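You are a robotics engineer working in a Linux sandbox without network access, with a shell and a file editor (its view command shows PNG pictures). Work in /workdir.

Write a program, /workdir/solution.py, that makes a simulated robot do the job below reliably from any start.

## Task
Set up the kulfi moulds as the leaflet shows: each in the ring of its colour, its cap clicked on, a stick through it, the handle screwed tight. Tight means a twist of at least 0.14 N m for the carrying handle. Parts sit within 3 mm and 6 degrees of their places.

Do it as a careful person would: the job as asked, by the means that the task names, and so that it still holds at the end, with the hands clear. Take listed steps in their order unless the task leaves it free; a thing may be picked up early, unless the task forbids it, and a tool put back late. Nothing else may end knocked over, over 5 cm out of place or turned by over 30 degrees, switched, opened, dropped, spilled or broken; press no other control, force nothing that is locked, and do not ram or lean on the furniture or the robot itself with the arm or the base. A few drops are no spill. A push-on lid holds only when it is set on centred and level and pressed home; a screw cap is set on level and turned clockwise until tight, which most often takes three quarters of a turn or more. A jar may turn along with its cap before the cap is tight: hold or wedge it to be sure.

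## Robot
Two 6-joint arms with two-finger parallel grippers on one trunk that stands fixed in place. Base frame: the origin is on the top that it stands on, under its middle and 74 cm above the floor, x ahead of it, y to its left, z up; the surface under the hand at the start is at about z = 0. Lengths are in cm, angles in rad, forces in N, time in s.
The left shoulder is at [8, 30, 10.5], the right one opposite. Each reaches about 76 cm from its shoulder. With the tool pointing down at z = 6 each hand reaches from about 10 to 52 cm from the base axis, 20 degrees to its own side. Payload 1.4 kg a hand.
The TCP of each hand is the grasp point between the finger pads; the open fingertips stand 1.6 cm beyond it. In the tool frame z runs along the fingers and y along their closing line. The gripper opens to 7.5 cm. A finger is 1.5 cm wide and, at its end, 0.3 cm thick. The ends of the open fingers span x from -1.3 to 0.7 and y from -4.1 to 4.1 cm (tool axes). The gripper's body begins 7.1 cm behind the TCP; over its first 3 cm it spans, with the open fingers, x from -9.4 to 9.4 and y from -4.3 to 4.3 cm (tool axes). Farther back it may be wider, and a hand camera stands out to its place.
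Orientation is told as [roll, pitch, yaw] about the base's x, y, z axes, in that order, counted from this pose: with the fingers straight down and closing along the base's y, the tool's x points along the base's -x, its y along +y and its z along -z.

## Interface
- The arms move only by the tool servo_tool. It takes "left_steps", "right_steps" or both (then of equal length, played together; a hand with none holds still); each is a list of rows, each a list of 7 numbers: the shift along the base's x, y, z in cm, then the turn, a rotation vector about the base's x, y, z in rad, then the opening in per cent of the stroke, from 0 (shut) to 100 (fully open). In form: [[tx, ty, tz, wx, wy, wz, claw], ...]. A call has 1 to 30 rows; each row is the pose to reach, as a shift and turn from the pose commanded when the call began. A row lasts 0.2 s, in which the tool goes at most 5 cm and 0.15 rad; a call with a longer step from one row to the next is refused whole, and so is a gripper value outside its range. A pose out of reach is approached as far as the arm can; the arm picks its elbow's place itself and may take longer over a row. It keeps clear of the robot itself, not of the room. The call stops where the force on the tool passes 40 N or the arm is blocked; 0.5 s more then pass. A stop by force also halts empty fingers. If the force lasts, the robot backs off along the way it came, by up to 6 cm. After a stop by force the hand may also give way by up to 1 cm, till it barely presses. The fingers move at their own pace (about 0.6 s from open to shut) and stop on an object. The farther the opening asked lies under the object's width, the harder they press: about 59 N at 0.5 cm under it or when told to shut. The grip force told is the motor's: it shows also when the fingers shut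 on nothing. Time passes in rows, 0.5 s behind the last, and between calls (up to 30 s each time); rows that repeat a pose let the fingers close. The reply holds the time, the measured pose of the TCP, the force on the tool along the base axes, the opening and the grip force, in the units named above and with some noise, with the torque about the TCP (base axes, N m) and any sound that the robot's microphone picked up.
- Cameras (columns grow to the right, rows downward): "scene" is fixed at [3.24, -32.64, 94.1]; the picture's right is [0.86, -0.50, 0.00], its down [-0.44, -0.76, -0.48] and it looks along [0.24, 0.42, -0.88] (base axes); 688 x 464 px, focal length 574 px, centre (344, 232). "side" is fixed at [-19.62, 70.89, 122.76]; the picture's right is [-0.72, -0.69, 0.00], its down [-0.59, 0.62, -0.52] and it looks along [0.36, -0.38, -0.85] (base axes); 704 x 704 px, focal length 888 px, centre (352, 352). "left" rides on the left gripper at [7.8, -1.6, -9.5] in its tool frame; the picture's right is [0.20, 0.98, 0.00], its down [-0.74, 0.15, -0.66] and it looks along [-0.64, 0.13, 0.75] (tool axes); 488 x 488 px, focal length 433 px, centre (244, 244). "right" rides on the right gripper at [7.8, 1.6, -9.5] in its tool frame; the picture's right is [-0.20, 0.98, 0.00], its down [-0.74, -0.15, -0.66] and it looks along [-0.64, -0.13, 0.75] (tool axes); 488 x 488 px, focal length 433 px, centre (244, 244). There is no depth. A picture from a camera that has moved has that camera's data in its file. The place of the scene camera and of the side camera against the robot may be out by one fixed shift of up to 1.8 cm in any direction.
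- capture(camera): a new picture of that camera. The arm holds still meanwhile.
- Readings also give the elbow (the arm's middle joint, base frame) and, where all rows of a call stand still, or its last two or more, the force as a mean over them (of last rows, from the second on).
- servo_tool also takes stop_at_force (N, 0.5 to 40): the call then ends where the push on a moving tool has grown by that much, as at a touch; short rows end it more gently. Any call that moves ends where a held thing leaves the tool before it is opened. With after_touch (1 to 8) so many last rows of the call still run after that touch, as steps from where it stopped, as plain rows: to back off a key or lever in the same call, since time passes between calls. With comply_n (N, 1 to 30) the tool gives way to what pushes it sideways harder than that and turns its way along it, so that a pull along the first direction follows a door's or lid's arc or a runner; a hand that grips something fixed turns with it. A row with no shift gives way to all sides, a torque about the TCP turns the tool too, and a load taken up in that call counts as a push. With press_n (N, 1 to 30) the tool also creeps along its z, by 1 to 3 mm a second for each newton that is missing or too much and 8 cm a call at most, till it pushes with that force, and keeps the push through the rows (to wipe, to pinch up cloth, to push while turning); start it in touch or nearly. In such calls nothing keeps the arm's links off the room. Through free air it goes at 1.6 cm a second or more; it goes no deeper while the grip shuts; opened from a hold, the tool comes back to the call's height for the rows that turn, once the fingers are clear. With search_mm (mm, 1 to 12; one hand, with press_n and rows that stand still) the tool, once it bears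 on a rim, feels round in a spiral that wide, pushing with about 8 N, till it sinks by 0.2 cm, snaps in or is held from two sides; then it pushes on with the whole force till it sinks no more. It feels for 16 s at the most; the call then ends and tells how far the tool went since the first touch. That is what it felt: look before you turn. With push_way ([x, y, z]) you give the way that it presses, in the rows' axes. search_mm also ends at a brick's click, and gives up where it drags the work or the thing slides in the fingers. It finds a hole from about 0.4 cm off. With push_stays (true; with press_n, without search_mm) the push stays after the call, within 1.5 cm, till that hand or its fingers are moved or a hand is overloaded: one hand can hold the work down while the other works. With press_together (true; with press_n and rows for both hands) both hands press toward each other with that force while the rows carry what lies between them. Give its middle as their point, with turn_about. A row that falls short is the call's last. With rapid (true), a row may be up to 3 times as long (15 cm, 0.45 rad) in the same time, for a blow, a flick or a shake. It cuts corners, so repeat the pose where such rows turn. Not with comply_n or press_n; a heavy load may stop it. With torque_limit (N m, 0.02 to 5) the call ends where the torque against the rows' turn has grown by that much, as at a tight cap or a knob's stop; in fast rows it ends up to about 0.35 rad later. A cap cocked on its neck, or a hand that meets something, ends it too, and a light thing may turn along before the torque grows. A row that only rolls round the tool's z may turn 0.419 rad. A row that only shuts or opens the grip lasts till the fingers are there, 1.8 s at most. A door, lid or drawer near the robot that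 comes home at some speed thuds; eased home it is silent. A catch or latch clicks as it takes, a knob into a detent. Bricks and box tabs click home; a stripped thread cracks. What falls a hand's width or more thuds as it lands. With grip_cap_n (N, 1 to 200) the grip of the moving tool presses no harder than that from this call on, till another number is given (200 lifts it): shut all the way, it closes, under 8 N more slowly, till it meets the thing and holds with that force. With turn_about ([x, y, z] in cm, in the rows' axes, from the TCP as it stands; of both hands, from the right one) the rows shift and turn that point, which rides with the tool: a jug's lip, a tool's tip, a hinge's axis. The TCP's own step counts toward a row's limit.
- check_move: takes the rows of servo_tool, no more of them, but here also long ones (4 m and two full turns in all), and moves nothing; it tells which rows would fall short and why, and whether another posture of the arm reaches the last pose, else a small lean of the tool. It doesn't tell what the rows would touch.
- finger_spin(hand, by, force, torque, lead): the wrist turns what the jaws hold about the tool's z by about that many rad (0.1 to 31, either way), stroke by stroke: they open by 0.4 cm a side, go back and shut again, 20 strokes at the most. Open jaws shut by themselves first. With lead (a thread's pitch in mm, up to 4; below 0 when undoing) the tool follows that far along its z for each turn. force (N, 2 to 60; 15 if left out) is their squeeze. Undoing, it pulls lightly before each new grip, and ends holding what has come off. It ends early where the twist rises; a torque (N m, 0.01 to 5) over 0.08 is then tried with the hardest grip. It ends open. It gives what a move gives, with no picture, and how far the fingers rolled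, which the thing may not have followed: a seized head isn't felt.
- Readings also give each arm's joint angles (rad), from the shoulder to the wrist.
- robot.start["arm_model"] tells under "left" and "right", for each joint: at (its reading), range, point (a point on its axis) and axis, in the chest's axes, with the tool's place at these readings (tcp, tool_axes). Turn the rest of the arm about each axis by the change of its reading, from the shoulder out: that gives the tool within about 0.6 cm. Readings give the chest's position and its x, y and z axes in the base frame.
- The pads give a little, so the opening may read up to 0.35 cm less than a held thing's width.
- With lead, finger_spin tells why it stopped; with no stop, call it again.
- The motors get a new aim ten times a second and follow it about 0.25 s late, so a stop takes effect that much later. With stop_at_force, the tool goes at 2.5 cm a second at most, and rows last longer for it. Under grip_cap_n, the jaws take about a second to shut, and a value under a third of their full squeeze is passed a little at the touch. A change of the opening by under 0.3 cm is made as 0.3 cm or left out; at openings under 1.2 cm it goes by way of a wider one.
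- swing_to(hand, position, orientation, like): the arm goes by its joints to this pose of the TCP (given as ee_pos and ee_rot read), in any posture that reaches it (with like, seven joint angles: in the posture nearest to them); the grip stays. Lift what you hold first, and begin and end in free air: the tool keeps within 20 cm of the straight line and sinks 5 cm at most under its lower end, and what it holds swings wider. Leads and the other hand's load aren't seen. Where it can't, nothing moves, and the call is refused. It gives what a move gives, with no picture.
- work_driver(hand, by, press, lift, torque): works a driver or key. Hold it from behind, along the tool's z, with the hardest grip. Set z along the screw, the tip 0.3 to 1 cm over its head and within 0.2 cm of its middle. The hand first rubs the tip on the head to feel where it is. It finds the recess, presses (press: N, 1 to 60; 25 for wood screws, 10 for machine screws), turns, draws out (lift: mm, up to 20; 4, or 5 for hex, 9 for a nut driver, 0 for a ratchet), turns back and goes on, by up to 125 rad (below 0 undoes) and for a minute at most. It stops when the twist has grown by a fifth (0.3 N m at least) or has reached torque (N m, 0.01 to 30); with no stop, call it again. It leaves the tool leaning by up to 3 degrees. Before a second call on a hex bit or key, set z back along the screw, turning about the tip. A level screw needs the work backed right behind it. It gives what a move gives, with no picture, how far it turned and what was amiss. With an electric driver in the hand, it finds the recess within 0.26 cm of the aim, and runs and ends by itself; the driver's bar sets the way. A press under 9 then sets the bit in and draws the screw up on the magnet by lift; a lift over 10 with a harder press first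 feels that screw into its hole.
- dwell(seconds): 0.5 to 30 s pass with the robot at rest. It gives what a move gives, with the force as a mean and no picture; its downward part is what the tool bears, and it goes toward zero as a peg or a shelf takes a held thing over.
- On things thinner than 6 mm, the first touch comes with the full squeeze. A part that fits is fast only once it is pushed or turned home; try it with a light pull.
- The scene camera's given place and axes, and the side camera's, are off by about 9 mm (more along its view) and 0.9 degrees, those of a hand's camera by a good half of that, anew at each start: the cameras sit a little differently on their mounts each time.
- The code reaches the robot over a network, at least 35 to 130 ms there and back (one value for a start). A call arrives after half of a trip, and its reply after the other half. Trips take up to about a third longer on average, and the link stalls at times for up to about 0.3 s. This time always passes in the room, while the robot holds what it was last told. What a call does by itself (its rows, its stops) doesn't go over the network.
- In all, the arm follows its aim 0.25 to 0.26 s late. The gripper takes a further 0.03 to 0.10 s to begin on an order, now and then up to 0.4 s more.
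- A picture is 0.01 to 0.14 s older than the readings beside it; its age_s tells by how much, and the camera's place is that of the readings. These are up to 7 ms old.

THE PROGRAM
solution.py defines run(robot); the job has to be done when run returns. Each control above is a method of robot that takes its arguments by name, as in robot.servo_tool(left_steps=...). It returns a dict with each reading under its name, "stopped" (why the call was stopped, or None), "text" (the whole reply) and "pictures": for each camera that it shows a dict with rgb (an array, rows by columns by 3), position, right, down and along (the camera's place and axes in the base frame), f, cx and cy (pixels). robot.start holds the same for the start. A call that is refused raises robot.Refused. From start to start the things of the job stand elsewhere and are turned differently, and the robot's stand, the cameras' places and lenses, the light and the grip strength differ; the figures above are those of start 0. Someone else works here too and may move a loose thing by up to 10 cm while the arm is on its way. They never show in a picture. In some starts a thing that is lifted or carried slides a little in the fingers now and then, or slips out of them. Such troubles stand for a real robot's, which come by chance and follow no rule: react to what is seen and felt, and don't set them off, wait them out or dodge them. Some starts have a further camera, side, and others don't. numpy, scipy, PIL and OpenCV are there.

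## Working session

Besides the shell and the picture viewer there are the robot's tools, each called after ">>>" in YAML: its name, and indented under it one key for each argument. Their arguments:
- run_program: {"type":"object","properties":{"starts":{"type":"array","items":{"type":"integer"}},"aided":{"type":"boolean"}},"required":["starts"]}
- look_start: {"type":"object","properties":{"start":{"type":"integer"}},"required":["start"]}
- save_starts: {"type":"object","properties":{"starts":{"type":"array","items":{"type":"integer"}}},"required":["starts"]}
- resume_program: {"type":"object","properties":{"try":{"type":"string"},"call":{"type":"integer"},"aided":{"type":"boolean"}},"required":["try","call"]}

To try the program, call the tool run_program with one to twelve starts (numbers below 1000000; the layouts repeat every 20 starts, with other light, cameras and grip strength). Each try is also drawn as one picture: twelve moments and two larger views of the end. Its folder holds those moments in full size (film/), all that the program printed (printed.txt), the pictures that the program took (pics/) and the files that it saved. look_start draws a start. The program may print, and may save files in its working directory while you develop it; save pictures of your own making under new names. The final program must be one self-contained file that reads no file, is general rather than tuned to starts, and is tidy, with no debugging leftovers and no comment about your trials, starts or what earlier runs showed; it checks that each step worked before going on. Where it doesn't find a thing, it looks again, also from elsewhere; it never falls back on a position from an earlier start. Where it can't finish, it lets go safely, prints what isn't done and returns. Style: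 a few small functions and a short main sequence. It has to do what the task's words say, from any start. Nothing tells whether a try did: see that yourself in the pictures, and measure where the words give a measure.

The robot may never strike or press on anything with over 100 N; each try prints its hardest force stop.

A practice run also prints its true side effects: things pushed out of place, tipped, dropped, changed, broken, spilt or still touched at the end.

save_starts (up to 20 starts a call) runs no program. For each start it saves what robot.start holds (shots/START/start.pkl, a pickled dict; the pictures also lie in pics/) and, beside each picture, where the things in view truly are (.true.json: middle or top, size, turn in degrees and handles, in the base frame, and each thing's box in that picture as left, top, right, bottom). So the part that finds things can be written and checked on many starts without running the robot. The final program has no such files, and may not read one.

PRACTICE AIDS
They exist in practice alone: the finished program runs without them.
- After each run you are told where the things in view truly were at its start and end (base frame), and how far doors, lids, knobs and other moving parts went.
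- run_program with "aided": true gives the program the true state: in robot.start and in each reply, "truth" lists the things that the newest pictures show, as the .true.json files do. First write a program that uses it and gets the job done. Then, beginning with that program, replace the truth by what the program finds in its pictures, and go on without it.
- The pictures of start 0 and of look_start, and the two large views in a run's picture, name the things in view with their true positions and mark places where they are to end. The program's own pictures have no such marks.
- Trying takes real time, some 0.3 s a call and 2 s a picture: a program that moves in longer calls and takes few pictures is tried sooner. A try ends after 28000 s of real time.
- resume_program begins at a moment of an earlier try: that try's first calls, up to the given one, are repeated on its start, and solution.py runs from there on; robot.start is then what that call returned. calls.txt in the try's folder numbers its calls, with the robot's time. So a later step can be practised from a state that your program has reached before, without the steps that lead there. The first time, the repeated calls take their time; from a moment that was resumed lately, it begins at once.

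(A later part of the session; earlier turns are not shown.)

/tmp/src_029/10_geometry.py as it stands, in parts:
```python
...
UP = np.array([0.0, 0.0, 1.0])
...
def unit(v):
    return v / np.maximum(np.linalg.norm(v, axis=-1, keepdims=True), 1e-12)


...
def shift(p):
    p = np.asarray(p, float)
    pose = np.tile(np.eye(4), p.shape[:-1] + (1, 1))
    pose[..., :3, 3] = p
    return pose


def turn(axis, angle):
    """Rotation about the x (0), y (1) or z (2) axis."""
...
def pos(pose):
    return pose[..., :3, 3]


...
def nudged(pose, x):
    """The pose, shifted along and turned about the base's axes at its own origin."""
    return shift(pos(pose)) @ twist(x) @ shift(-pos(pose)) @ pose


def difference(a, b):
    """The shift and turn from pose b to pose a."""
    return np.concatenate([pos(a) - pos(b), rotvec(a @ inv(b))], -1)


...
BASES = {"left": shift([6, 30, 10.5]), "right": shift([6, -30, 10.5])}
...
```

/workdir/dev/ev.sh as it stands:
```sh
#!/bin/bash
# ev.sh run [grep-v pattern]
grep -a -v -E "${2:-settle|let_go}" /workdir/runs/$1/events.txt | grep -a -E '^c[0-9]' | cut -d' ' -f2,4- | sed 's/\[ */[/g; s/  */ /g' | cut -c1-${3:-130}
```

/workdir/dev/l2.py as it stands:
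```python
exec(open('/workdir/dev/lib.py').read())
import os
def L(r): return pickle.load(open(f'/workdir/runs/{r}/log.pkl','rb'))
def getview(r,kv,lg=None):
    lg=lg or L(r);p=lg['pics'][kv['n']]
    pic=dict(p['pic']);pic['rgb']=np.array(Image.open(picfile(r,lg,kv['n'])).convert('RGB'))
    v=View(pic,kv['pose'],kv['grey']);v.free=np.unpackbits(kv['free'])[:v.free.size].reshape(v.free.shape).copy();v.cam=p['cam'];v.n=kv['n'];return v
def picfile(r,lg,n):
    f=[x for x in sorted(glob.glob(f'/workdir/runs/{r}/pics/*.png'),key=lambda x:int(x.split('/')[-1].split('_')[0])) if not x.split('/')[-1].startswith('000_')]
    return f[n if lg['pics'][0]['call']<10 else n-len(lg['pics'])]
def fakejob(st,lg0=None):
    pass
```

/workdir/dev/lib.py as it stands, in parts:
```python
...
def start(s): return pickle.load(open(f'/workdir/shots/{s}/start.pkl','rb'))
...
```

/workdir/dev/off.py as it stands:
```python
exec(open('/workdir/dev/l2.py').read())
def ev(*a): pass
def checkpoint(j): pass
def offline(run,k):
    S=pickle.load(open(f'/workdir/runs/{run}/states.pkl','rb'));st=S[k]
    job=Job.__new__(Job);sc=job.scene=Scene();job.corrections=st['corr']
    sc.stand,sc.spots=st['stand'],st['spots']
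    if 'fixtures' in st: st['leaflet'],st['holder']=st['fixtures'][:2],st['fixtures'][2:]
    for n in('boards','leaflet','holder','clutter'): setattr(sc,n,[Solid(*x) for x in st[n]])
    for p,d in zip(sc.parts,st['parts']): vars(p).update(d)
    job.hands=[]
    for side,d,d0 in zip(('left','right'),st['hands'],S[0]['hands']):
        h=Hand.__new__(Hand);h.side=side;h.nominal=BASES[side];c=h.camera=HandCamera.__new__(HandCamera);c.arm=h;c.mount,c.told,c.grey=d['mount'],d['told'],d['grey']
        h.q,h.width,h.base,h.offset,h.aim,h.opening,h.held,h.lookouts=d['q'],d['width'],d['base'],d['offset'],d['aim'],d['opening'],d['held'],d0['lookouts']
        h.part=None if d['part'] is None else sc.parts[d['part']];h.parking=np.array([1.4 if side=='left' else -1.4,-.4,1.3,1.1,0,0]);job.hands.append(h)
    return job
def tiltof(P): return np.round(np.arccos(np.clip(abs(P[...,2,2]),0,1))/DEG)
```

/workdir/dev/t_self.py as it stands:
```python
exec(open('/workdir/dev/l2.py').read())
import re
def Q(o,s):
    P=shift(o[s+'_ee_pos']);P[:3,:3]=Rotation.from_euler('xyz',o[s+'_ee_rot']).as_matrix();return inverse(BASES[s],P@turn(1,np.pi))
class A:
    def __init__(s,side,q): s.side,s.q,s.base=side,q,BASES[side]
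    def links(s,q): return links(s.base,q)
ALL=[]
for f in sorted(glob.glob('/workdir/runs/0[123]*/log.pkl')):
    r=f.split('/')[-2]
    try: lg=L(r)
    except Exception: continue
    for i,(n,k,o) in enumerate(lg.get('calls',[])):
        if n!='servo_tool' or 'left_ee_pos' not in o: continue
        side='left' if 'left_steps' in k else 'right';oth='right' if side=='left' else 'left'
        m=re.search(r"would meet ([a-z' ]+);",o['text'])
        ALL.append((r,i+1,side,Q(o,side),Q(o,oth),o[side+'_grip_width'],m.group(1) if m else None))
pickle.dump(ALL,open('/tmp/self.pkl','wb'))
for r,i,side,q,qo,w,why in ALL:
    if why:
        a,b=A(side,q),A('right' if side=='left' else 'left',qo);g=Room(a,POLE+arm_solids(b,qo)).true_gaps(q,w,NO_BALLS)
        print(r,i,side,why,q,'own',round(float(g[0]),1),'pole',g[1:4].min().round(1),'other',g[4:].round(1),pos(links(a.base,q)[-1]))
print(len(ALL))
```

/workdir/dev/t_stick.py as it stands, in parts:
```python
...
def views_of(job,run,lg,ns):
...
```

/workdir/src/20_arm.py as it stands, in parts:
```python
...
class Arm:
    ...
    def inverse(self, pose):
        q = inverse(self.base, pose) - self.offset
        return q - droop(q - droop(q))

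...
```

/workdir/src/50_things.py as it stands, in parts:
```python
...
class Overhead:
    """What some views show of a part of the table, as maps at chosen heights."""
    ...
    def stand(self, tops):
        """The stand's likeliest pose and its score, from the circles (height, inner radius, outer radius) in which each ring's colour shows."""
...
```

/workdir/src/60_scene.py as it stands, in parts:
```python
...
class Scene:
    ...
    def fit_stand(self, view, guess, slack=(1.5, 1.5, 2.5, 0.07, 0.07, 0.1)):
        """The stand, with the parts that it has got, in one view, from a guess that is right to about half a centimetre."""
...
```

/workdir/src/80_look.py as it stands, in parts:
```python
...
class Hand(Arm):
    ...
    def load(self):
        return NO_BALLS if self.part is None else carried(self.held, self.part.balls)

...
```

```bash
cd /workdir && python3 - <<'E'
import pickle
s=pickle.load(open('/workdir/shots/0/start.pkl','rb'))
print(s.keys());print(s['arm_model']['left'])
E
grep -a -h -o -E "\(row [0-9]+: [^;]*;" runs/0[23]*/events.txt | sed 's/row [0-9]*//' | sort | uniq -c
```

```text
dict_keys(['stopped', 'text', 'time_s', 'left_ee_pos', 'left_ee_rot', 'left_force', 'left_wrist_torque', 'left_grip_width', 'left_finger_force', 'left_joint angles', 'left_elbow', 'right_ee_pos', 'right_ee_rot', 'right_force', 'right_wrist_torque', 'right_grip_width', 'right_finger_force', 'right_joint angles', 'right_elbow', 'chest position', 'chest axes', 'pictures', 'arm_model'])
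{'at': [0.0089, 0.43912, 0.0, 1.32977, 1.38282, 1.55945, 0.01222], 'range': [[-2.58309, 3.01942], [-1.53589, 2.05949], [0.0, 0.0], [0.03491, 3.05433], [-1.53589, 1.53589], [0.03491, 3.10669], [-2.05949, 2.05949]], 'point': [[6.0, 30.0, -4.09], [8.0, 29.98, 0.0], [8.0, 29.98, 0.0], [19.22, 29.88, 23.9], [44.42, 29.66, 24.96], [48.3, 29.62, 17.52], [44.31, 29.62, 14.03]], 'axis': [[0.0, 0.0, -1.0], [0.0089, 1.0, 0.0], [0.0, 0.0, 0.0], [0.0089, 1.0, 0.0], [0.0089, 1.0, 0.0], [0.9999, -0.0089, -0.01], [0.0101, 0.0112, 0.9999]], 'slides': [False, False, False, False, False, False, False], 'tcp': [39.78, 29.46, 0.98], 'tool_axes': [[-0.9999, -0.0033, 0.0102], [-0.0034, 0.9999, -0.0112], [-0.0101, -0.0112, -0.9999]]}
     14 (: joint 4 at its end (1 is at the shoulder);
      2 (: the arm can't take that pose from this posture;
      2 (: the arm would meet the other arm;
      9 (: the arm would meet the robot's body;
```

```bash
cd /workdir && sed -i 's/    try: lg=L(r)$/    try: lg=L(r);lg["calls"]/' dev/t_self.py && python3 dev/t_self.py; grep -a -H -E "can't take that pose" runs/0[23]*/events.txt | cut -c1-250
```

```text
015_start28 38 right the other arm [ 1.49 -0.23  1.93  0.09 -0.55  1.69] own 13.5 pole 9.2 other [29.8 24.4  6.  -3.4  0.2 17.6 19.7 20.8 27.5] [14.65 13.99 34.25]
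015_start31 38 right the other arm [ 1.25 -0.1   1.8   0.54  0.51  1.78] own 12.9 pole 7.2 other [24.9 20.6  1.6  0.3  4.4 21.5 24.1 20.4 30.7] [ 7.78 12.24 27.61]
015_start38 37 right the other arm [ 1.45  0.25  0.77  1.33 -0.47  0.95] own 9.4 pole 6.5 other [35.  29.3  8.  -0.8  3.6 15.7 20.7 21.5 29.1] [15.41 10.7  35.4 ]
027_start0 487 left the robot's body [-0.06 -0.53  2.44  0.53  0.01 -0.1 ] own 4.7 pole 20.8 other [46.3 51.7 43.4 36.9 41.8 61.1 66.4 66.1 74.7] [31.78 28.14  9.57]
027_start28 751 left the robot's body [-0.07 -0.46  2.39  0.57  0.02 -0.09] own 5.2 pole 21.0 other [46.6 51.9 43.5 37.  41.9 61.1 66.7 66.2 74.8] [32.12 28.11  9.23]
029_start26 740 right the robot's body [ 0.76 -0.17  2.4   1.1  -0.1  -0.46] own 0.2 pole 13.0 other [33.  38.9 32.5 27.2 33.1 51.2 55.  53.8 62.5] [ 17.29 -24.32   3.63]
029_start40 457 left the robot's body [-1.32 -0.67  2.69  0.41  0.02 -0.15] own 2.3 pole 4.2 other [25.6 29.8 25.7 22.1 28.5 47.7 51.2 47.9 58.7] [11.32  8.04  4.8 ]
031_start43 617 right the other arm [ 1.36  0.51  0.93  1.14 -0.39  0.54] own 10.5 pole 9.5 other [21.9 18.3  6.3  3.5  4.8 17.6 20.9 21.5 29.2] [20.13 15.8  20.75]
031_start43 764 right the other arm [ 1.36  0.48  0.96  1.13 -0.38  0.5 ] own 10.5 pole 9.0 other [21.8 18.4  6.5  3.4  4.8 18.5 21.8 22.2 30.1] [19.87 15.25 20.7 ]
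031_start48 454 left the robot's body [-1.33 -0.69  2.69  0.5   0.25 -0.39] own 3.0 pole 6.4 other [27.3 31.1 27.1 22.9 29.3 48.6 52.2 49.6 59.8] [13.45 10.17  4.57]
031_start57 208 left the robot's body [ 2.02 -0.06  2.37  1.3  -0.42 -0.92] own 1.2 pole 23.6 other [53.1 55.7 42.7 35.8 40.6 59.7 65.4 65.1 74.6] [10.35 43.86  7.01]
031_start57 210 left the robot's body [ 2.02 -0.06  2.37  1.29 -0.42 -0.92] own 1.3 pole 23.7 other [53.2 55.7 42.8 35.9 40.7 59.8 65.5 65.2 74.7] [10.35 43.92  6.95]
031_start57 215 left the robot's body [ 1.93 -0.15  2.38  1.26 -0.34 -1.  ] own 1.3 pole 22.0 other [51.9 54.4 40.4 33.4 38.3 57.4 63.1 62.8 72.3] [10.49 43.98  6.71]
031_start57 217 left the robot's body [ 1.93 -0.16  2.38  1.25 -0.35 -0.99] own 1.3 pole 21.9 other [51.8 54.4 40.3 33.3 38.2 57.3 63.  62.7 72.2] [10.51 44.07  6.68]
18220
runs/031_start41/events.txt:c833 p164 t1448 ## None ["left hand out of reach, approached as far as the arm can: row 1 (row 1: the arm can't take that pose from this posture; short by 0.9 cm and 0.017 rad)"]
runs/031_start41/events.txt:c834 p164 t1448 ## None ["left hand out of reach, approached as far as the arm can: row 1 (row 1: the arm can't take that pose from this posture; short by 3.0 cm and 0.017 rad)"]
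```

```bash
cd /workdir && cat > dev/qs.py <<'E'
exec(open('/workdir/dev/l2.py').read())
r,a,b=sys.argv[1],int(sys.argv[2]),int(sys.argv[3]);lg=L(r)
def Q(o,s):
    P=shift(o[s+'_ee_pos']);P[:3,:3]=Rotation.from_euler('xyz',o[s+'_ee_rot']).as_matrix();return inverse(BASES[s],P@turn(1,np.pi))
for i in range(a-1,min(b,len(lg['calls']))):
    n,k,o=lg['calls'][i]
    if n!='servo_tool': continue
    s='left' if 'left_steps' in k else 'right'
    print(i+1,s[0],len(k[s+'_steps']),np.round(k[s+'_steps'][-1][:3],1),np.round(np.array(k[s+'_steps'][-1][3:6])*57),'q',Q(o,s),o[s+'_ee_pos'],'w',o[s+'_grip_width'],'F',o[s+'_force'],(o['stopped'] or '')[:40],[l[60:160] for l in o['text'].split('\n') if 'reach' in l])
E
dev/ev.sh 031_start41 "let_go|head pan" 150 | grep -a -A70 "MOVE 23" | grep -a -v "fit . stand" | cut -c1-140; python3 dev/qs.py 031_start41 822 840
```

```text
p151 MOVE 23 call 748 handle left 4.4 False 0.0
p152 fit HANDLE white f0.98 s0.85 n71 [0.17 -0.39 0.13] [0.1 -0. -0.3]
p152 .spot handle 
p153 fit HANDLE white f0.98 s0.83 n72 [0.05 0.01 0.11] [0. -0. 0.]
p153 .spot handle 
p153 .settle [-0.01 0.02 -0.2 0.34 0.18 -0.1 ] [-1.8 0.8 2.9]
p153 .take handle left cost 4.4 tilt 21 w 3.06 held [-0.75 0. 10.93]
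p154 fit HANDLE white f0.97 s0.82 n46 [0.19 0.07 0.11] [0.1 0.6 -0.2]
p154 .find_seat [-1.1 0.49 0.93 1.17 -0.02 -0.08] tilt 29
p154 .watch [-24.26 -0.21 20.29]
p154 .settle [0.01 -0.03 0.1 -0.05 -0.04 0.01] [0.3 0.4 -1.7]
p155 .watch [-13.42 -20.43 29.03]
p156 fit HANDLE white f0.67 s0.67 n173 [0.34 0.19 -0.37] [-0.3 -1.2 0.8]
p156 fit HANDLE white f0.67 s0.67 n173 [0.34 0.19 -0.37] [-0.3 -1.2 0.8]
p156 miss [-0.06 0.51] 1.61 [-0.89 -1.45]
p156 .settle [-0.02 -0.01 -0.16 0.23 0.02 0.07] [-0.6 -1.4 -2. ]
p157 .watch [-23.94 3.82 28.68]
p158 fit HANDLE white f0.65 s0.72 n158 [-0.02 -0.33 0.09] [-0.1 -1. 0.2]
p158 fit HANDLE white f0.65 s0.72 n158 [-0.02 -0.33 0.09] [-0.1 -1. 0.2]
p158 miss [-0.22 -0.22] 0.87 [-0.83 -0.54]
p158 .settle [0.05 -0.08 -0.21 0.42 0.97 -0.42] [-0.5 0.4 -2.1]
p159 .watch [-13.58 -20.44 28.87]
p160 fit HANDLE white f0.66 s0.66 n157 [-0.06 0.23 0.01] [-0.3 0.3 0.8]
p160 fit HANDLE white f0.66 s0.66 n157 [-0.06 0.23 0.01] [-0.3 0.3 0.8]
p160 fit HANDLE white f0.38 s0.32 n164 [-1.17 -0.11 1.1 ] [0.5 -3.1 -0.3]
p160 fit HANDLE white f0.38 s0.32 n164 [-1.17 -0.11 1.1 ] [0.5 -3.1 -0.3]
p160 fit HANDLE white f0.03 s0.38 n130 [-1.2 0.81 0.21] [-0.5 -3.3 0.4]
p160 fit HANDLE white f0.03 s0.38 n130 [-1.2 0.81 0.21] [-0.5 -3.3 0.4]
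p160 fit HANDLE white f0.28 s0.46 n143 [0.59 0.24 -1.54] [0.7 2.3 -0.8]
p160 fit HANDLE white f0.28 s0.46 n143 [0.59 0.24 -1.54] [0.7 2.3 -0.8]
p160 fit HANDLE white f0.67 s0.66 n155 [0.68 0.19 -1.57] [-0.1 8.9 0.4]
p160 fit HANDLE white f0.67 s0.66 n155 [0.68 0.19 -1.57] [-0.1 8.9 0.4]
p160 fit HANDLE white f0.66 s0.66 n157 [-0.06 0.23 0.01] [-0.3 0.3 0.8]
p160 fit HANDLE white f0.66 s0.66 n157 [-0.06 0.23 0.01] [-0.3 0.3 0.8]
p160 fit HANDLE white f0.70 s0.56 n152 [-0.82 -0.22 1.24] [0.4 -6.9 -1.1]
p160 fit HANDLE white f0.70 s0.56 n152 [-0.82 -0.22 1.24] [0.4 -6.9 -1.1]
p160 fit HANDLE white f0.37 s0.40 n167 [0.95 0.14 1.74] [-0. -4.6 0.1]
p160 fit HANDLE white f0.37 s0.40 n167 [0.95 0.14 1.74] [-0. -4.6 0.1]
p160 fit HANDLE white f0.14 s0.39 n117 [-0.99 -0.44 1.3 ] [0. -5. -0.]
p160 fit HANDLE white f0.14 s0.39 n117 [-0.99 -0.44 1.3 ] [0. -5. -0.]
p160 fit HANDLE white f0.12 s0.34 n104 [0.64 -0.15 1.28] [0.1 -1.3 0.6]
p160 fit HANDLE white f0.12 s0.34 n104 [0.64 -0.15 1.28] [0.1 -1.3 0.6]
p160 miss [0.16 0.19] 0.96 [0.47 -1.43]
p160 .settle [0.07 -0.06 0.31 -0.43 0.16 -0.38] [-0.6 1.1 1. ]
p161 .watch [-23.87 3.89 28.63]
p162 fit HANDLE white f0.64 s0.75 n97 [-0.3 -0.2 -0.16] [0.4 -0.2 -1. ]
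p162 fit HANDLE white f0.64 s0.75 n97 [-0.3 -0.2 -0.16] [0.4 -0.2 -1. ]
p162 miss [-0.26 0. ] 0.73 [-0.23 0.66]
p162 .settle [-0.05 0.08 -0.14 0.45 0.08 0.04] [-1.6 1.1 -1.2]
p163 .watch [-13.37 -20.43 29.05]
p164 fit HANDLE white f0.68 s0.70 n156 [0.32 0.03 0.13] [-0.1 0.1 0.3]
p164 fit HANDLE white f0.68 s0.70 n156 [0.32 0.03 0.13] [-0.1 0.1 0.3]
p164 miss [0.08 -0.09] 0.49 [-0.4 -0.34]
p164 ready [0.01 -0.01 6.92] [-0.1 0.8 -0.8]
p164 dipped [0.02 0.07 5.96] [-1.4 1.5 -0.8]
p164 enter [0.02 0.07 5.96] [-1.4 1.5 -0.8]
p164 handle [-0.16 0.14 5.44] [-1. 1.6 6.2]
p164 turn 65 False [0.1 0.03 0.1 ]
p164 .settle [-0.06 0.11 0.14 -0.24 -0.15 0.46] [0.4 5. -1. ]
p164 turn 190 False [0.2 0.01 0.06]
822 l 1 [0. 0. 0.] [-0. -0.  0.] q [-1.31  0.83  0.77  0.96  1.06 -1.02] [32.08, -19.57, 16.78] w 3.06 F [0.9, 3.0, -0.5]  []
823 l 28 [0.6 0.6 1.3] [  -4.   -7. -125.] q [-0.81  0.91  0.6   1.07 -1.19  1.02] [32.99, -18.91, 18.41] w 3.06 F [-2.0, 0.4, -0.1]  []
824 l 1 [ 0.3 -0.2  0.9] [-1. -2.  0.] q [-0.81  0.93  0.57  1.11 -1.19  1.03] [32.95, -18.81, 17.77] w 3.06 F [-3.7, 2.9, -3.4]  []
825 l 1 [0. 0. 0.] [-0.  0.  0.] q [-0.81  0.95  0.56  1.1  -1.19  1.02] [33.13, -19.02, 17.53] w 4.36 F [3.8, -3.6, 0.4]  []
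826 l 27 [-0.9 -0.3 -1.6] [  3.  10. 125.] q [-1.31  0.81  0.78  0.96  1.06 -1.01] [32.18, -19.23, 17.36] w 4.36 F [0.5, 3.6, -1.0]  []
827 l 3 [ 0.  -0.  -0.4] [ 1.  0. -0.] q [-1.31  0.82  0.78  0.97  1.05 -1.02] [32.16, -19.19, 16.98] w 4.36 F [-0.2, 6.8, -2.1]  []
828 l 1 [0. 0. 0.] [ 0.  0. -0.] q [-1.31  0.83  0.76  0.97  1.05 -1.03] [32.08, -19.55, 16.96] w 3.06 F [0.7, 6.2, -0.2]  []
829 l 28 [0.6 0.6 1.1] [  -4.   -7. -125.] q [-0.81  0.91  0.62  1.06 -1.19  1.01] [32.83, -18.82, 17.97] w 3.06 F [4.3, -1.8, 2.5] stopped in row 28 (left hand): the torqu []
830 l 1 [0. 0. 0.] [-0.  0.  0.] q [-0.81  0.9   0.64  1.05 -1.19  1.01] [32.83, -18.82, 17.98] w 3.06 F [4.4, -1.2, 2.2]  []
831 l 1 [0. 0. 0.] [-0.  0.  0.] q [-0.81  0.9   0.61  1.05 -1.19  1.01] [33.04, -18.96, 18.73] w 4.36 F [-1.8, 2.0, -1.3]  []
832 l 27 [-0.8 -0.4 -1.3] [  3.   9. 125.] q [-1.31  0.94  0.5   1.15  1.07 -1.01] [32.36, -19.48, 18.35] w 4.36 F [0.2, 2.1, 0.1]  []
833 l 3 [-0.2 -0.4  1. ] [-4.  0. -0.] q [-1.31  0.98  0.35  1.19  1.07 -1.  ] [32.51, -19.98, 20.62] w 4.36 F [-1.1, 3.4, 0.4]  ["w 1 (row 1: the arm can't take that pose from this posture; short by 0.9 cm and 0.017 rad)"]
834 l 1 [ 0.5 -0.6  3.1] [ 1. -1. -0.] q [-1.31  1.01  0.28  1.24  1.07 -1.01] [32.47, -19.86, 20.45] w 4.36 F [-0.3, 2.2, 0.5]  ["w 1 (row 1: the arm can't take that pose from this posture; short by 3.0 cm and 0.017 rad)"]
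835 l 1 [0. 0. 0.] [ 0. -0. -0.] q [-1.31  1.03  0.24  1.26  1.07 -1.01] [32.5, -19.87, 20.6] w 5.76 F [-1.5, 1.6, 0.3]  []
836 l 23 [-25.1  24.6   4.9] [-29.  82. -42.] q [-0.94 -0.34  1.91  1.19 -0.77 -0.87] [7.33, 4.46, 24.58] w 5.76 F [0.8, -1.7, 1.3]  []
838 l 13 [ 6.2 -3.8 11.6] [ 8. 47. 26.] q [-0.72 -0.18  1.64  1.32 -1.17 -1.6 ] [13.23, 0.9, 35.78] w 5.76 F [-2.6, 0.4, -1.8]  []
840 l 30 [ 20.4  20.3 -13.8] [  32.  -79. -116.] q [-0.7   0.05  1.52  1.45  0.51  0.69] [33.45, 20.76, 22.07] w 5.76 F [-2.3, 2.1, -1.9]  []
```

```bash
cd /workdir && dev/ev.sh 031_start58 "let_go|head pan" 150 | cut -c1-140; python3 dev/vm.py 0.5 5 031_start58 9 10 11 12 13 14 15 16 17 18 21 22 23 24 25 26 27 28 29 30
```

```text
p1 fit ? stand f0.00 s0.93 n477 [-0.17 -0.33 0.57] [0.3 -0. 1.7]
p2 fit ? stand f0.00 s0.89 n426 [0.08 -0.11 1.06] [-1.6 -2.1 1.2]
p3 fit ? stand f0.00 s0.84 n84 [0.15 -0.88 -0.86] [-3.2 -0.9 5.1]
p4 fit ? stand f0.00 s0.92 n224 [-0.32 -0.5 0.58] [-2.7 -0.5 1.3]
p5 fit ? stand f0.00 s0.77 n213 [0.19 0.11 0.73] [-1.1 -1.8 -1.2]
p6 fit ? stand f0.00 s0.86 n251 [-0.09 -0.55 0.99] [-0.9 -2.7 1.2]
p7 fit ? stand f0.00 s0.86 n294 [-0.02 -0.41 0.94] [-1.1 -1.9 1.6]
p8 fit ? stand f0.00 s0.91 n156 [-0.31 -0.31 0.66] [-2.6 -0.4 1.1]
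p8 cal left [27.47 26.09 0. ] [3.1 2. 1.6 3.7 1.7 1.4] [27.5, 26.2, 3.3]
p9 fit ? stand f0.00 s0.28 n476 [-0.48 -1.47 1.86] [-3.5 5. 2.6]
p13 fit ? stand f0.00 s0.37 n320 [-1.61 -2.98 4.37] [-1.1 11.1 4.4]
p16 fit ? stand f0.00 s0.35 n370 [-0.33 -1.53 1.76] [-1.7 -2.1 0.8]
p18 fit ? stand f0.00 s0.33 n478 [0.12 0.32 -0.62] [3.2 -1.2 1.8]
p20 fit ? stand f0.00 s0.94 n483 [-0.19 -0.36 0.6 ] [0.3 0. 1.7]
p21 fit ? stand f0.00 s0.23 n472 [-0.02 -0.02 -0.26] [1.2 3.9 1.3]
p24 fit ? stand f0.00 s0.28 n477 [0.68 1.8 -0.28] [7.6 0.5 -1.2]
p25 fit ? stand f0.00 s0.30 n294 [-0.19 1.57 -0. ] [8.9 6.3 -2.3]
p27 fit ? stand f0.00 s0.21 n377 [0. -0.36 0.42] [-2.4 -2.1 0.6]
p32 fit ? stand f0.00 s0.94 n483 [-0.18 -0.35 0.58] [0.3 0. 1.7]
p33 fit ? stand f0.00 s0.28 n461 [-0.29 -0.59 0.78] [2.1 1.3 0.3]
p36 fit ? stand f0.00 s0.28 n478 [0.43 1.39 0. ] [7.1 2. -1.8]
p38 fit ? stand f0.00 s0.28 n297 [-0.18 1.46 0.12] [8.6 6. -1.9]
p40 fit ? stand f0.00 s0.30 n375 [0. -1.53 1.36] [-3.9 -3.2 -4. ]
p42 fit ? stand f0.00 s0.37 n478 [-0.07 -1.3 1.38] [1. -5. -1.7]
p44 fit ? stand f0.00 s0.94 n483 [-0.18 -0.35 0.59] [0.3 -0. 1.7]
p44 FAILED the right hand's camera can't be calibrated
p44 cpu 5 MB 202
```

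View /workdir/v/m.png

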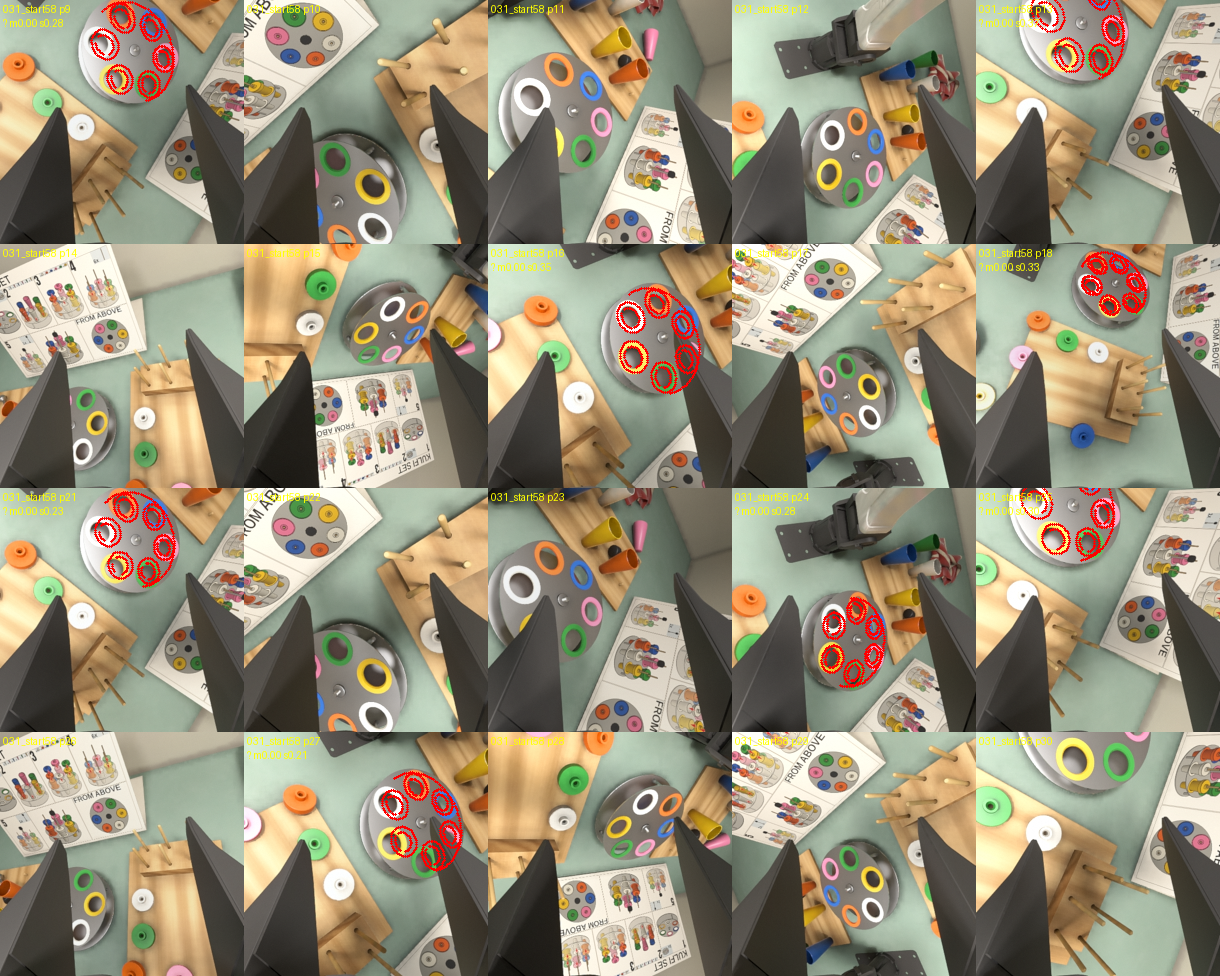

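```bash
cd /workdir && ls runs/031_start58/pics | head -8; cat > dev/t_cal58.py <<'E'
exec(open('/workdir/dev/l2.py').read())
import json
run=sys.argv[1];lg=L(run)
def pic0(side):
    d=json.load(open(f'/workdir/runs/{run}/pics/000_{side}.json'));d['rgb']=np.array(Image.open(f'/workdir/runs/{run}/pics/000_{side}.png').convert('RGB'));return d
st=lg['states'][0]
for h in st['hands']: print(difference(h['mount'],h['told'])*[1,1,1,57,57,57],h['offset']*57,h['grey'])
print({k:v for k,v in pic0('right').items() if k!='rgb'})
E
python3 dev/t_cal58.py 031_start58; for r in 41 43 44 46 48 51 52 56 57; do python3 dev/t_cal58.py 031_start$r | head -2; done
```

```text
000_left.json
000_left.png
000_right.json
000_right.png
000_scene.json
000_scene.png
000_side.json
000_side.png
[-0.58  0.44  0.78 -0.07  0.41  0.09] [-0.07 -0.21 -0.46  3.4   2.14  0.12] [ 0.07 -0.1 ]
[-0.05 -0.12  0.4  -0.2   0.2  -0.05] [0. 0. 0. 0. 0. 0.] [ 0.04 -0.1 ]
{'position': [32.09, -27.96, 22.26], 'right': [0.2058, 0.9785, 0.011], 'down': [0.7412, -0.1632, 0.6511], 'along': [0.639, -0.1259, -0.7589], 'f': 433.0, 'cx': 244.0, 'cy': 244.0, 'age_s': 0.045}
[ 0.06  0.26 -0.34 -0.36  0.73  0.34] [-0.48 -0.36  0.57  2.    1.99  0.69] [ 0.06 -0.14]
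[ 0.22  0.68 -0.12 -0.05  0.   -0.24] [ 0.02  0.26  0.86  4.63 -0.99 -0.63] [ 0.   -0.12]
[ 1.01  0.29 -0.3   0.48 -0.29 -0.03] [-0.   -0.31 -0.28 -1.    0.18 -0.71] [ 0.12 -0.21]
[-0.1   0.3   0.37  0.55  0.29  0.3 ] [ 0.06 -0.25  0.81 -0.22 -1.01  2.86] [ 0.06 -0.19]
[ 0.2  -0.45 -0.47  0.03 -0.1   0.02] [-0.04 -0.25 -0.45  2.38  1.2  -0.69] [ 0.08 -0.13]
[-0.24  0.02 -0.03 -0.02  0.33  0.11] [-0.29  0.03  0.92  0.74  1.76  1.86] [ 0.03 -0.12]
[-0.17 -0.19  1.25  0.37  0.4   0.51] [ 0.02 -0.04  0.15 -1.42 -0.28 -0.62] [ 0.07 -0.08]
[-0.67  0.34  0.53 -0.34  0.37  0.16] [-0.14 -0.17  0.15 -1.59  0.9   0.1 ] [ 0.02 -0.13]
[-0.48 -0.58  0.22 -0.44  0.25  0.26] [-0.09  0.02  0.49 -2.06  2.16  0.87] [ 0.08 -0.08]
[ 0.33  0.24  0.02 -0.23 -0.11  0.04] [-0.13 -0.3   0.61 -3.42  0.96 -1.91] [ 0.1  -0.18]
[-0.58  0.19 -0.24  0.31 -0.35 -0.42] [ 0.01 -0.31  0.75  0.7   0.02  0.01] [ 0.1  -0.15]
[-0.29 -0.5   0.15  0.11 -0.46  0.02] [-0.4   0.03  0.71  1.96  3.13 -0.99] [ 0.08 -0.14]
[ 0.23  0.23 -0.06  0.14 -0.29  0.16] [-0.01 -0.47  0.84 -3.87  0.52  0.03] [ 0.11 -0.16]
[ 0.56 -0.08  0.12 -0.37 -0.45  0.08] [-0.06 -0.22 -0.72 -0.58 -0.26  0.48] [ 0.05 -0.16]
[-0.66 -0.15  1.01  0.37 -0.09 -0.43] [ 0.08 -0.02 -0.01 -3.22 -2.8   0.55] [ 0.08 -0.15]
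[-0.05  0.18  0.52 -0.53  0.55 -0.18] [ 0.15 -0.2  -0.15  0.61 -1.54 -0.61] [ 0.03 -0.15]
[ 0.3   0.09  0.03 -0.4   0.17 -0.1 ] [-0.01 -0.13 -0.08  0.43  0.65 -2.16] [ 0.08 -0.16]
[-0.17  0.17 -0.29  0.07 -0.09 -0.19] [ 0.12  0.33  0.46 -1.13 -0.13  1.88] [ 0.03 -0.17]
```

```bash
cd /workdir && cat > dev/t_aim.py <<'E'
import sys;A=sys.argv[1:];sys.argv=['x']
exec(open('/workdir/dev/t_stick.py').read())
run=A[0];lg=L(run);job=offline(run,0);sc=job.scene
for n in range(int(A[1]),int(A[2])+1):
    vs=views_of(job,run,lg,[n])
    if not vs: continue
    v=vs[0];out=[]
    for it in range(3):
        guess,score=Overhead([v],pos(sc.stand)-22,pos(sc.stand)+22).stand(sc.tops)
        f=sc.fit_stand(v,guess);out.append((round(float(score),2),(pos(guess)-pos(sc.stand))[:2].round(1).tolist(),round(float(f.support),2)))
        a,b=(unit(pos(p)+5*UP-pos(v.pose)) for p in(guess,sc.stand))
        v.pose=nudged(v.pose,[0,0,0,*np.cross(a,b)])
    print(n,out,difference(v.pose,views_of(job,run,lg,[n])[0].pose)[3:]*57)
E
python3 dev/t_aim.py 031_start58 9 30
```

```text
9 [(1.65, [0.5, 6.5], 0.22), (3.62, [0.0, -0.5], 0.91), (3.56, [0.0, 0.0], 0.91)] [-6.25  0.52 -0.89]
10 [(1.06, [-2.0, 6.5], 0.22), (2.28, [0.0, 1.5], 0.89), (2.26, [0.0, 0.0], 0.89)] [-7.97 -1.98  0.06]
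11 [(1.26, [0.5, 4.5], 0.26), (2.34, [0.0, 1.5], 0.36), (2.88, [0.0, 0.0], 0.89)] [-6.47  0.54 -2.25]
12 [(1.29, [0.5, 5.0], 0.28), (3.08, [0.0, 1.0], 0.92), (3.53, [0.0, 0.0], 0.92)] [-5.13  0.43 -2.1 ]
13 [(1.49, [1.0, 5.0], 0.62), (2.64, [-0.5, 0.5], 0.93), (2.72, [0.0, 0.0], 0.93)] [-5.77  0.51 -0.37]
14 [(1.12, [-2.0, 9.0], 0.31), (1.45, [0.0, 1.0], 0.94), (1.5, [0.0, 0.0], 0.94)] [-7.15 -1.43 -2.73]
15 [(1.07, [3.5, 8.5], 0.32), (3.56, [0.0, 1.5], 0.91), (3.75, [0.0, 0.0], 0.91)] [-6.2   2.16 -2.4 ]
16 [(1.48, [0.5, 4.0], 0.41), (2.95, [0.0, 0.5], 0.92), (3.01, [0.0, 0.0], 0.92)] [-4.7   0.52 -0.49]
17 [(0.97, [-0.5, 11.0], 0.27), (3.33, [-1.0, 1.5], 0.93), (3.65, [0.0, 0.0], 0.93)] [-8.6  -1.06 -0.88]
18 [(1.52, [2.5, 6.5], 0.33), (3.56, [-0.5, -0.5], 0.93), (3.49, [0.0, 0.0], 0.93)] [-3.92  1.3   0.02]
21 [(1.63, [0.5, 6.5], 0.23), (3.57, [0.0, -0.5], 0.91), (3.48, [0.0, 0.0], 0.91)] [-6.16  0.52 -0.87]
22 [(1.15, [-2.0, 6.5], 0.22), (2.82, [0.0, 1.5], 0.91), (2.55, [-0.5, 0.0], 0.91)] [-8.03 -2.52 -0.36]
23 [(0.94, [-2.0, 5.0], 0.22), (1.94, [3.0, 1.0], 0.29), (3.04, [-0.5, 0.0], 0.9)] [-6.45  0.46 -2.07]
24 [(1.39, [0.5, 5.0], 0.28), (3.33, [0.0, 1.0], 0.92), (3.72, [0.0, 0.0], 0.92)] [-5.14  0.43 -2.05]
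25 [(1.35, [0.5, 4.5], 0.31), (2.38, [0.5, 1.0], 0.92), (2.61, [-0.5, 0.0], 0.92)] [-5.84  0.53 -0.33]
26 [(1.08, [-2.0, 9.0], 0.36), (1.47, [0.0, 1.0], 0.93), (1.46, [0.0, 0.0], 0.93)] [-7.23 -1.44 -2.67]
27 [(1.68, [0.5, 5.5], 0.22), (3.71, [0.0, -1.0], 0.93), (3.51, [0.0, 0.0], 0.93)] [-4.44  0.5  -0.4 ]
28 [(1.07, [3.5, 12.5], 0.28), (3.75, [0.0, -1.5], 0.91), (3.83, [0.0, 0.0], 0.91)] [-6.22  2.02 -2.4 ]
29 [(0.98, [-1.0, 14.5], 0.28), (3.72, [-0.5, -1.0], 0.93), (3.78, [0.0, 0.0], 0.93)] [-8.57 -1.01 -0.66]
30 [(1.09, [1.0, 5.5], 0.35), (2.03, [0.0, 0.5], 0.93), (2.09, [0.0, 0.0], 0.93)] [-6.77  1.12 -0.67]
```

```bash
cd /workdir && dev/ev.sh 031_start52 "let_go|head pan" 150 | grep -a -E "search" | cut -c1-140; dev/ev.sh 031_start46 "let_go|head pan" 150 | grep -a -A60 "MOVE 7" | grep -a -v "fit . stand"| cut -c1-140; python3 dev/vm.py 0.6 4 031_start46 64 65 66 67 68 69 70 73 74 75 76 77 78
```

```text
p28 search pink mould 25 0.71 e[0.08 -0.26 0.01] 0/0
p28 search blue mould 25 0.58 e[0.29 0.24 -0.02] 0/0
p28 search orange mould 25 0.57 e[0.16 -0.05 -0.02] 0/0
p28 search yellow mould 25 0.69 e[0.17 0.07 -0. ] 0/0
p28 search green mould 25 0.57 e[0.4 -0.15 -0.03] 0/0
p28 search pink cap 25 0.76 e[0.13 0.41 -0.06] 0/0
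p28 search blue cap 25 0.8 
p28 search orange cap 25 0.78 
p28 search yellow cap 25 0.77 e[0.13 0.06 -0.35] 2/0
p28 search green cap 25 0.76 e[0.09 -0.02 -0.06] 0/0
p28 search white mould 25 0.38 e[35.31 -70.83 -0.54] 26/0
p28 search white cap 25 0.73 
p28 search handle 25 0.8 
p34 search blue mould 31 0.62 e[0.38 0.06 -0.04] 0/0
p34 search orange mould 31 0.61 e[0.27 -0.05 -0.02] 0/0
p34 search green mould 31 0.56 e[0.42 -0.28 -0.03] 0/0
p34 search white mould 31 0.36 e[-22.47 -5.7 -3.65] 83/0
p38 search white mould 35 0.39 e[-22.46 -5.59 -3.57] 82/0
p42 search white mould 39 0.44 e[-22.27 -5.3 -3.62] 83/0
p63 MOVE 7 call 298 yellow mould left 2.9 False 0.0
p64 fit MOULD yellow f1.00 s0.90 n94 [0.14 0.17 0.02] [-0.1 -0. -0.6]
p64 .spot yellow mould e[0.09 -0.22 0.03] 82/83
p65 fit MOULD yellow f1.00 s0.84 n90 [-0.05 0.13 0.01] [0.9 0. 0.3]
p65 .spot yellow mould e[0.07 -0.1 -0.03] 83/83
p65 .settle [0.03 -0.02 0.16 -0.12 0.14 -0.28] [1.6 -0.9 -0.2]
p65 .take yellow mould left cost 2.9 tilt 36 w 4.19 held [-0.13 0. 7.14]
p66 fit MOULD yellow f0.56 s0.41 n55 [-0.59 0.23 0. ] [-0.4 -2.3 0.5]
p66 fit MOULD yellow f0.76 s0.34 n91 [-0.75 0.02 0.39] [0.6 -3.6 -0.1]
p66 fit MOULD yellow f0.67 s0.35 n92 [-0.19 0.13 -0.21] [-0.2 2. 0.1]
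p66 fit MOULD yellow f0.69 s0.35 n92 [-0.9 0.09 -0.15] [-0.3 2.4 0.2]
p66 fit MOULD yellow f0.52 s0.34 n56 [0.44 -0.01 -0.93] [0.2 0.2 -0.2]
p66 fit MOULD yellow f0.54 s0.47 n41 [0.17 0.05 -0.55] [-0.4 -2.9 0.5]
p66 fit MOULD yellow f0.54 s0.38 n53 [-0.21 0.1 -0.19] [0.5 4.7 -1. ]
p66 fit MOULD yellow f0.54 s0.53 n39 [0.2 0.01 -1.34] [-0. 15.4 0.3]
p66 fit MOULD yellow f0.56 s0.53 n39 [-0.03 -0.05 -0.36] [-0. 6.1 0. ]
p66 fit MOULD yellow f0.57 s0.55 n41 [-0.63 0.04 0.63] [-0.1 0.4 0.5]
p66 .find_seat [-1.21 -0.38 2.18 0.76 0.59 -0.67] tilt 47
p66 FAILED the yellow mould can't be put there as it is held
p66 FAILED the yellow mould can't be put there as it is held
p66 FAILED the yellow mould can't be put there as it is held
p67 fit MOULD yellow f0.56 s0.27 n72 [-0.82 0.06 0.16] [0. 0.8 -0.5]
p67 fit MOULD yellow f0.51 s0.24 n53 [0.19 0.09 -0.74] [-0.1 -2.6 0.1]
p67 fit MOULD yellow f0.56 s0.23 n58 [-0.27 0.07 -0.24] [0.2 6.3 -0.4]
p67 fit MOULD yellow f0.53 s0.30 n57 [-0.05 0.14 -0.51] [0.3 5.3 -0.9]
p67 fit MOULD yellow f0.48 s0.29 n51 [0.05 0.12 -0.28] [0.2 -0. -0.7]
p67 fit MOULD yellow f0.56 s0.27 n71 [-0.82 0.06 0.16] [0. 0.7 -0.5]
p67 fit MOULD yellow f0.59 s0.30 n66 [-0.64 0.21 -0.09] [0. -0.2 0.7]
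p67 fit MOULD yellow f0.59 s0.30 n71 [-0.71 0.09 -0.18] [-0. -1. -0.1]
p67 fit MOULD yellow f0.59 s0.36 n62 [-0.06 0.09 -0.76] [0.2 -1.9 0.5]
p67 fit MOULD yellow f0.73 s0.28 n66 [-0.91 -0.07 -0.31] [-0.3 -3.2 -0.7]
p67 .settle [-0.04 0.18 0.45 0.6 -0.19 -0.08] [1.7 1. 2.6]
p67 MOVE 8 call 325 yellow mould left 6.0 False 0.0
p68 fit MOULD yellow f0.82 s0.35 n79 [0.89 -0.27 -0.06] [3.9 -1.1 -11.4]
p68 search yellow mould 1 0.73 e[0.07 -0.14 0.02] 82/83
p68 fit MOULD yellow f0.98 s0.91 n93 [0. 0. -0.] [0. 0. 0.]
p68 .spot yellow mould e[0.07 -0.14 0.02] 82/83
p69 fit MOULD yellow f0.96 s0.90 n80 [-0.14 0.17 -0.01] [-0.1 -0. 0.3]
p69 .spot yellow mould e[-0.09 0.03 0. ] 82/83
p70 fit MOULD yellow f0.94 s0.92 n70 [0.03 0.02 0.05] [-0.1 -0. -0.1]
p70 .spot yellow mould e[-0.05 0.05 0.05] 82/83
p70 .settle [0.09 0.04 0.38 -0.91 -1.17 0.38] [-0.6 -2.2 -0.1]
p70 .take yellow mould left cost 6.0 tilt 20 w 4.16 held [0.2 0. 7.11]
p71 fit MOULD yellow f1.00 s0.84 n38 [0.08 -0.17 0.05] [0.6 1.2 -1.1]
p71 .find_seat [-1.27 -0.43 2.25 0.65 0.7 -0.68] tilt 54
p71 .settle [0.07 0.08 0.39 -0.13 -0.29 0.12] [1. -3.3 0.7]
p72 fit MOULD yellow f0.62 s0.59 n38 [-0.03 -0.03 -0.05] [0.1 0.4 -0.3]
p72 fit MOULD yellow f0.72 s0.33 n81 [-0.46 -0.2 -0.56] [1. -2.8 -0.5]
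p72 fit MOULD yellow f0.64 s0.37 n65 [0.34 -0.04 0.32] [0.4 4.1 -0.3]
p72 fit MOULD yellow f0.73 s0.42 n52 [-0.64 -0.12 -0.19] [0.3 4.5 -0.4]
p72 fit MOULD yellow f0.62 s0.58 n38 [0.5 -0.05 -0.99] [0.2 9. -0.4]
p72 fit MOULD yellow f0.62 s0.59 n38 [-0.03 -0.03 -0.05] [0.1 0.4 -0.3]
p72 fit MOULD yellow f0.62 s0.59 n38 [-0.42 -0.04 0.99] [0.2 -8.4 -0.4]
p72 fit MOULD yellow f0.63 s0.58 n36 [-0.6 -0.03 2.01] [0.1 -16.5 -0.2]
p72 fit MOULD yellow f0.54 s0.44 n36 [0.96 -0.03 0.34] [0.1 -6.1 -0.7]
p72 fit MOULD yellow f0.57 s0.41 n37 [0.54 -0.12 0.56] [-0.1 -5.3 -1.2]
p72 miss [-0.09 -0.14] 0.45 [-0.44 0.46]
p72 ready [0.05 -0.04 5.49] [1.2 -1. 0.7]
```

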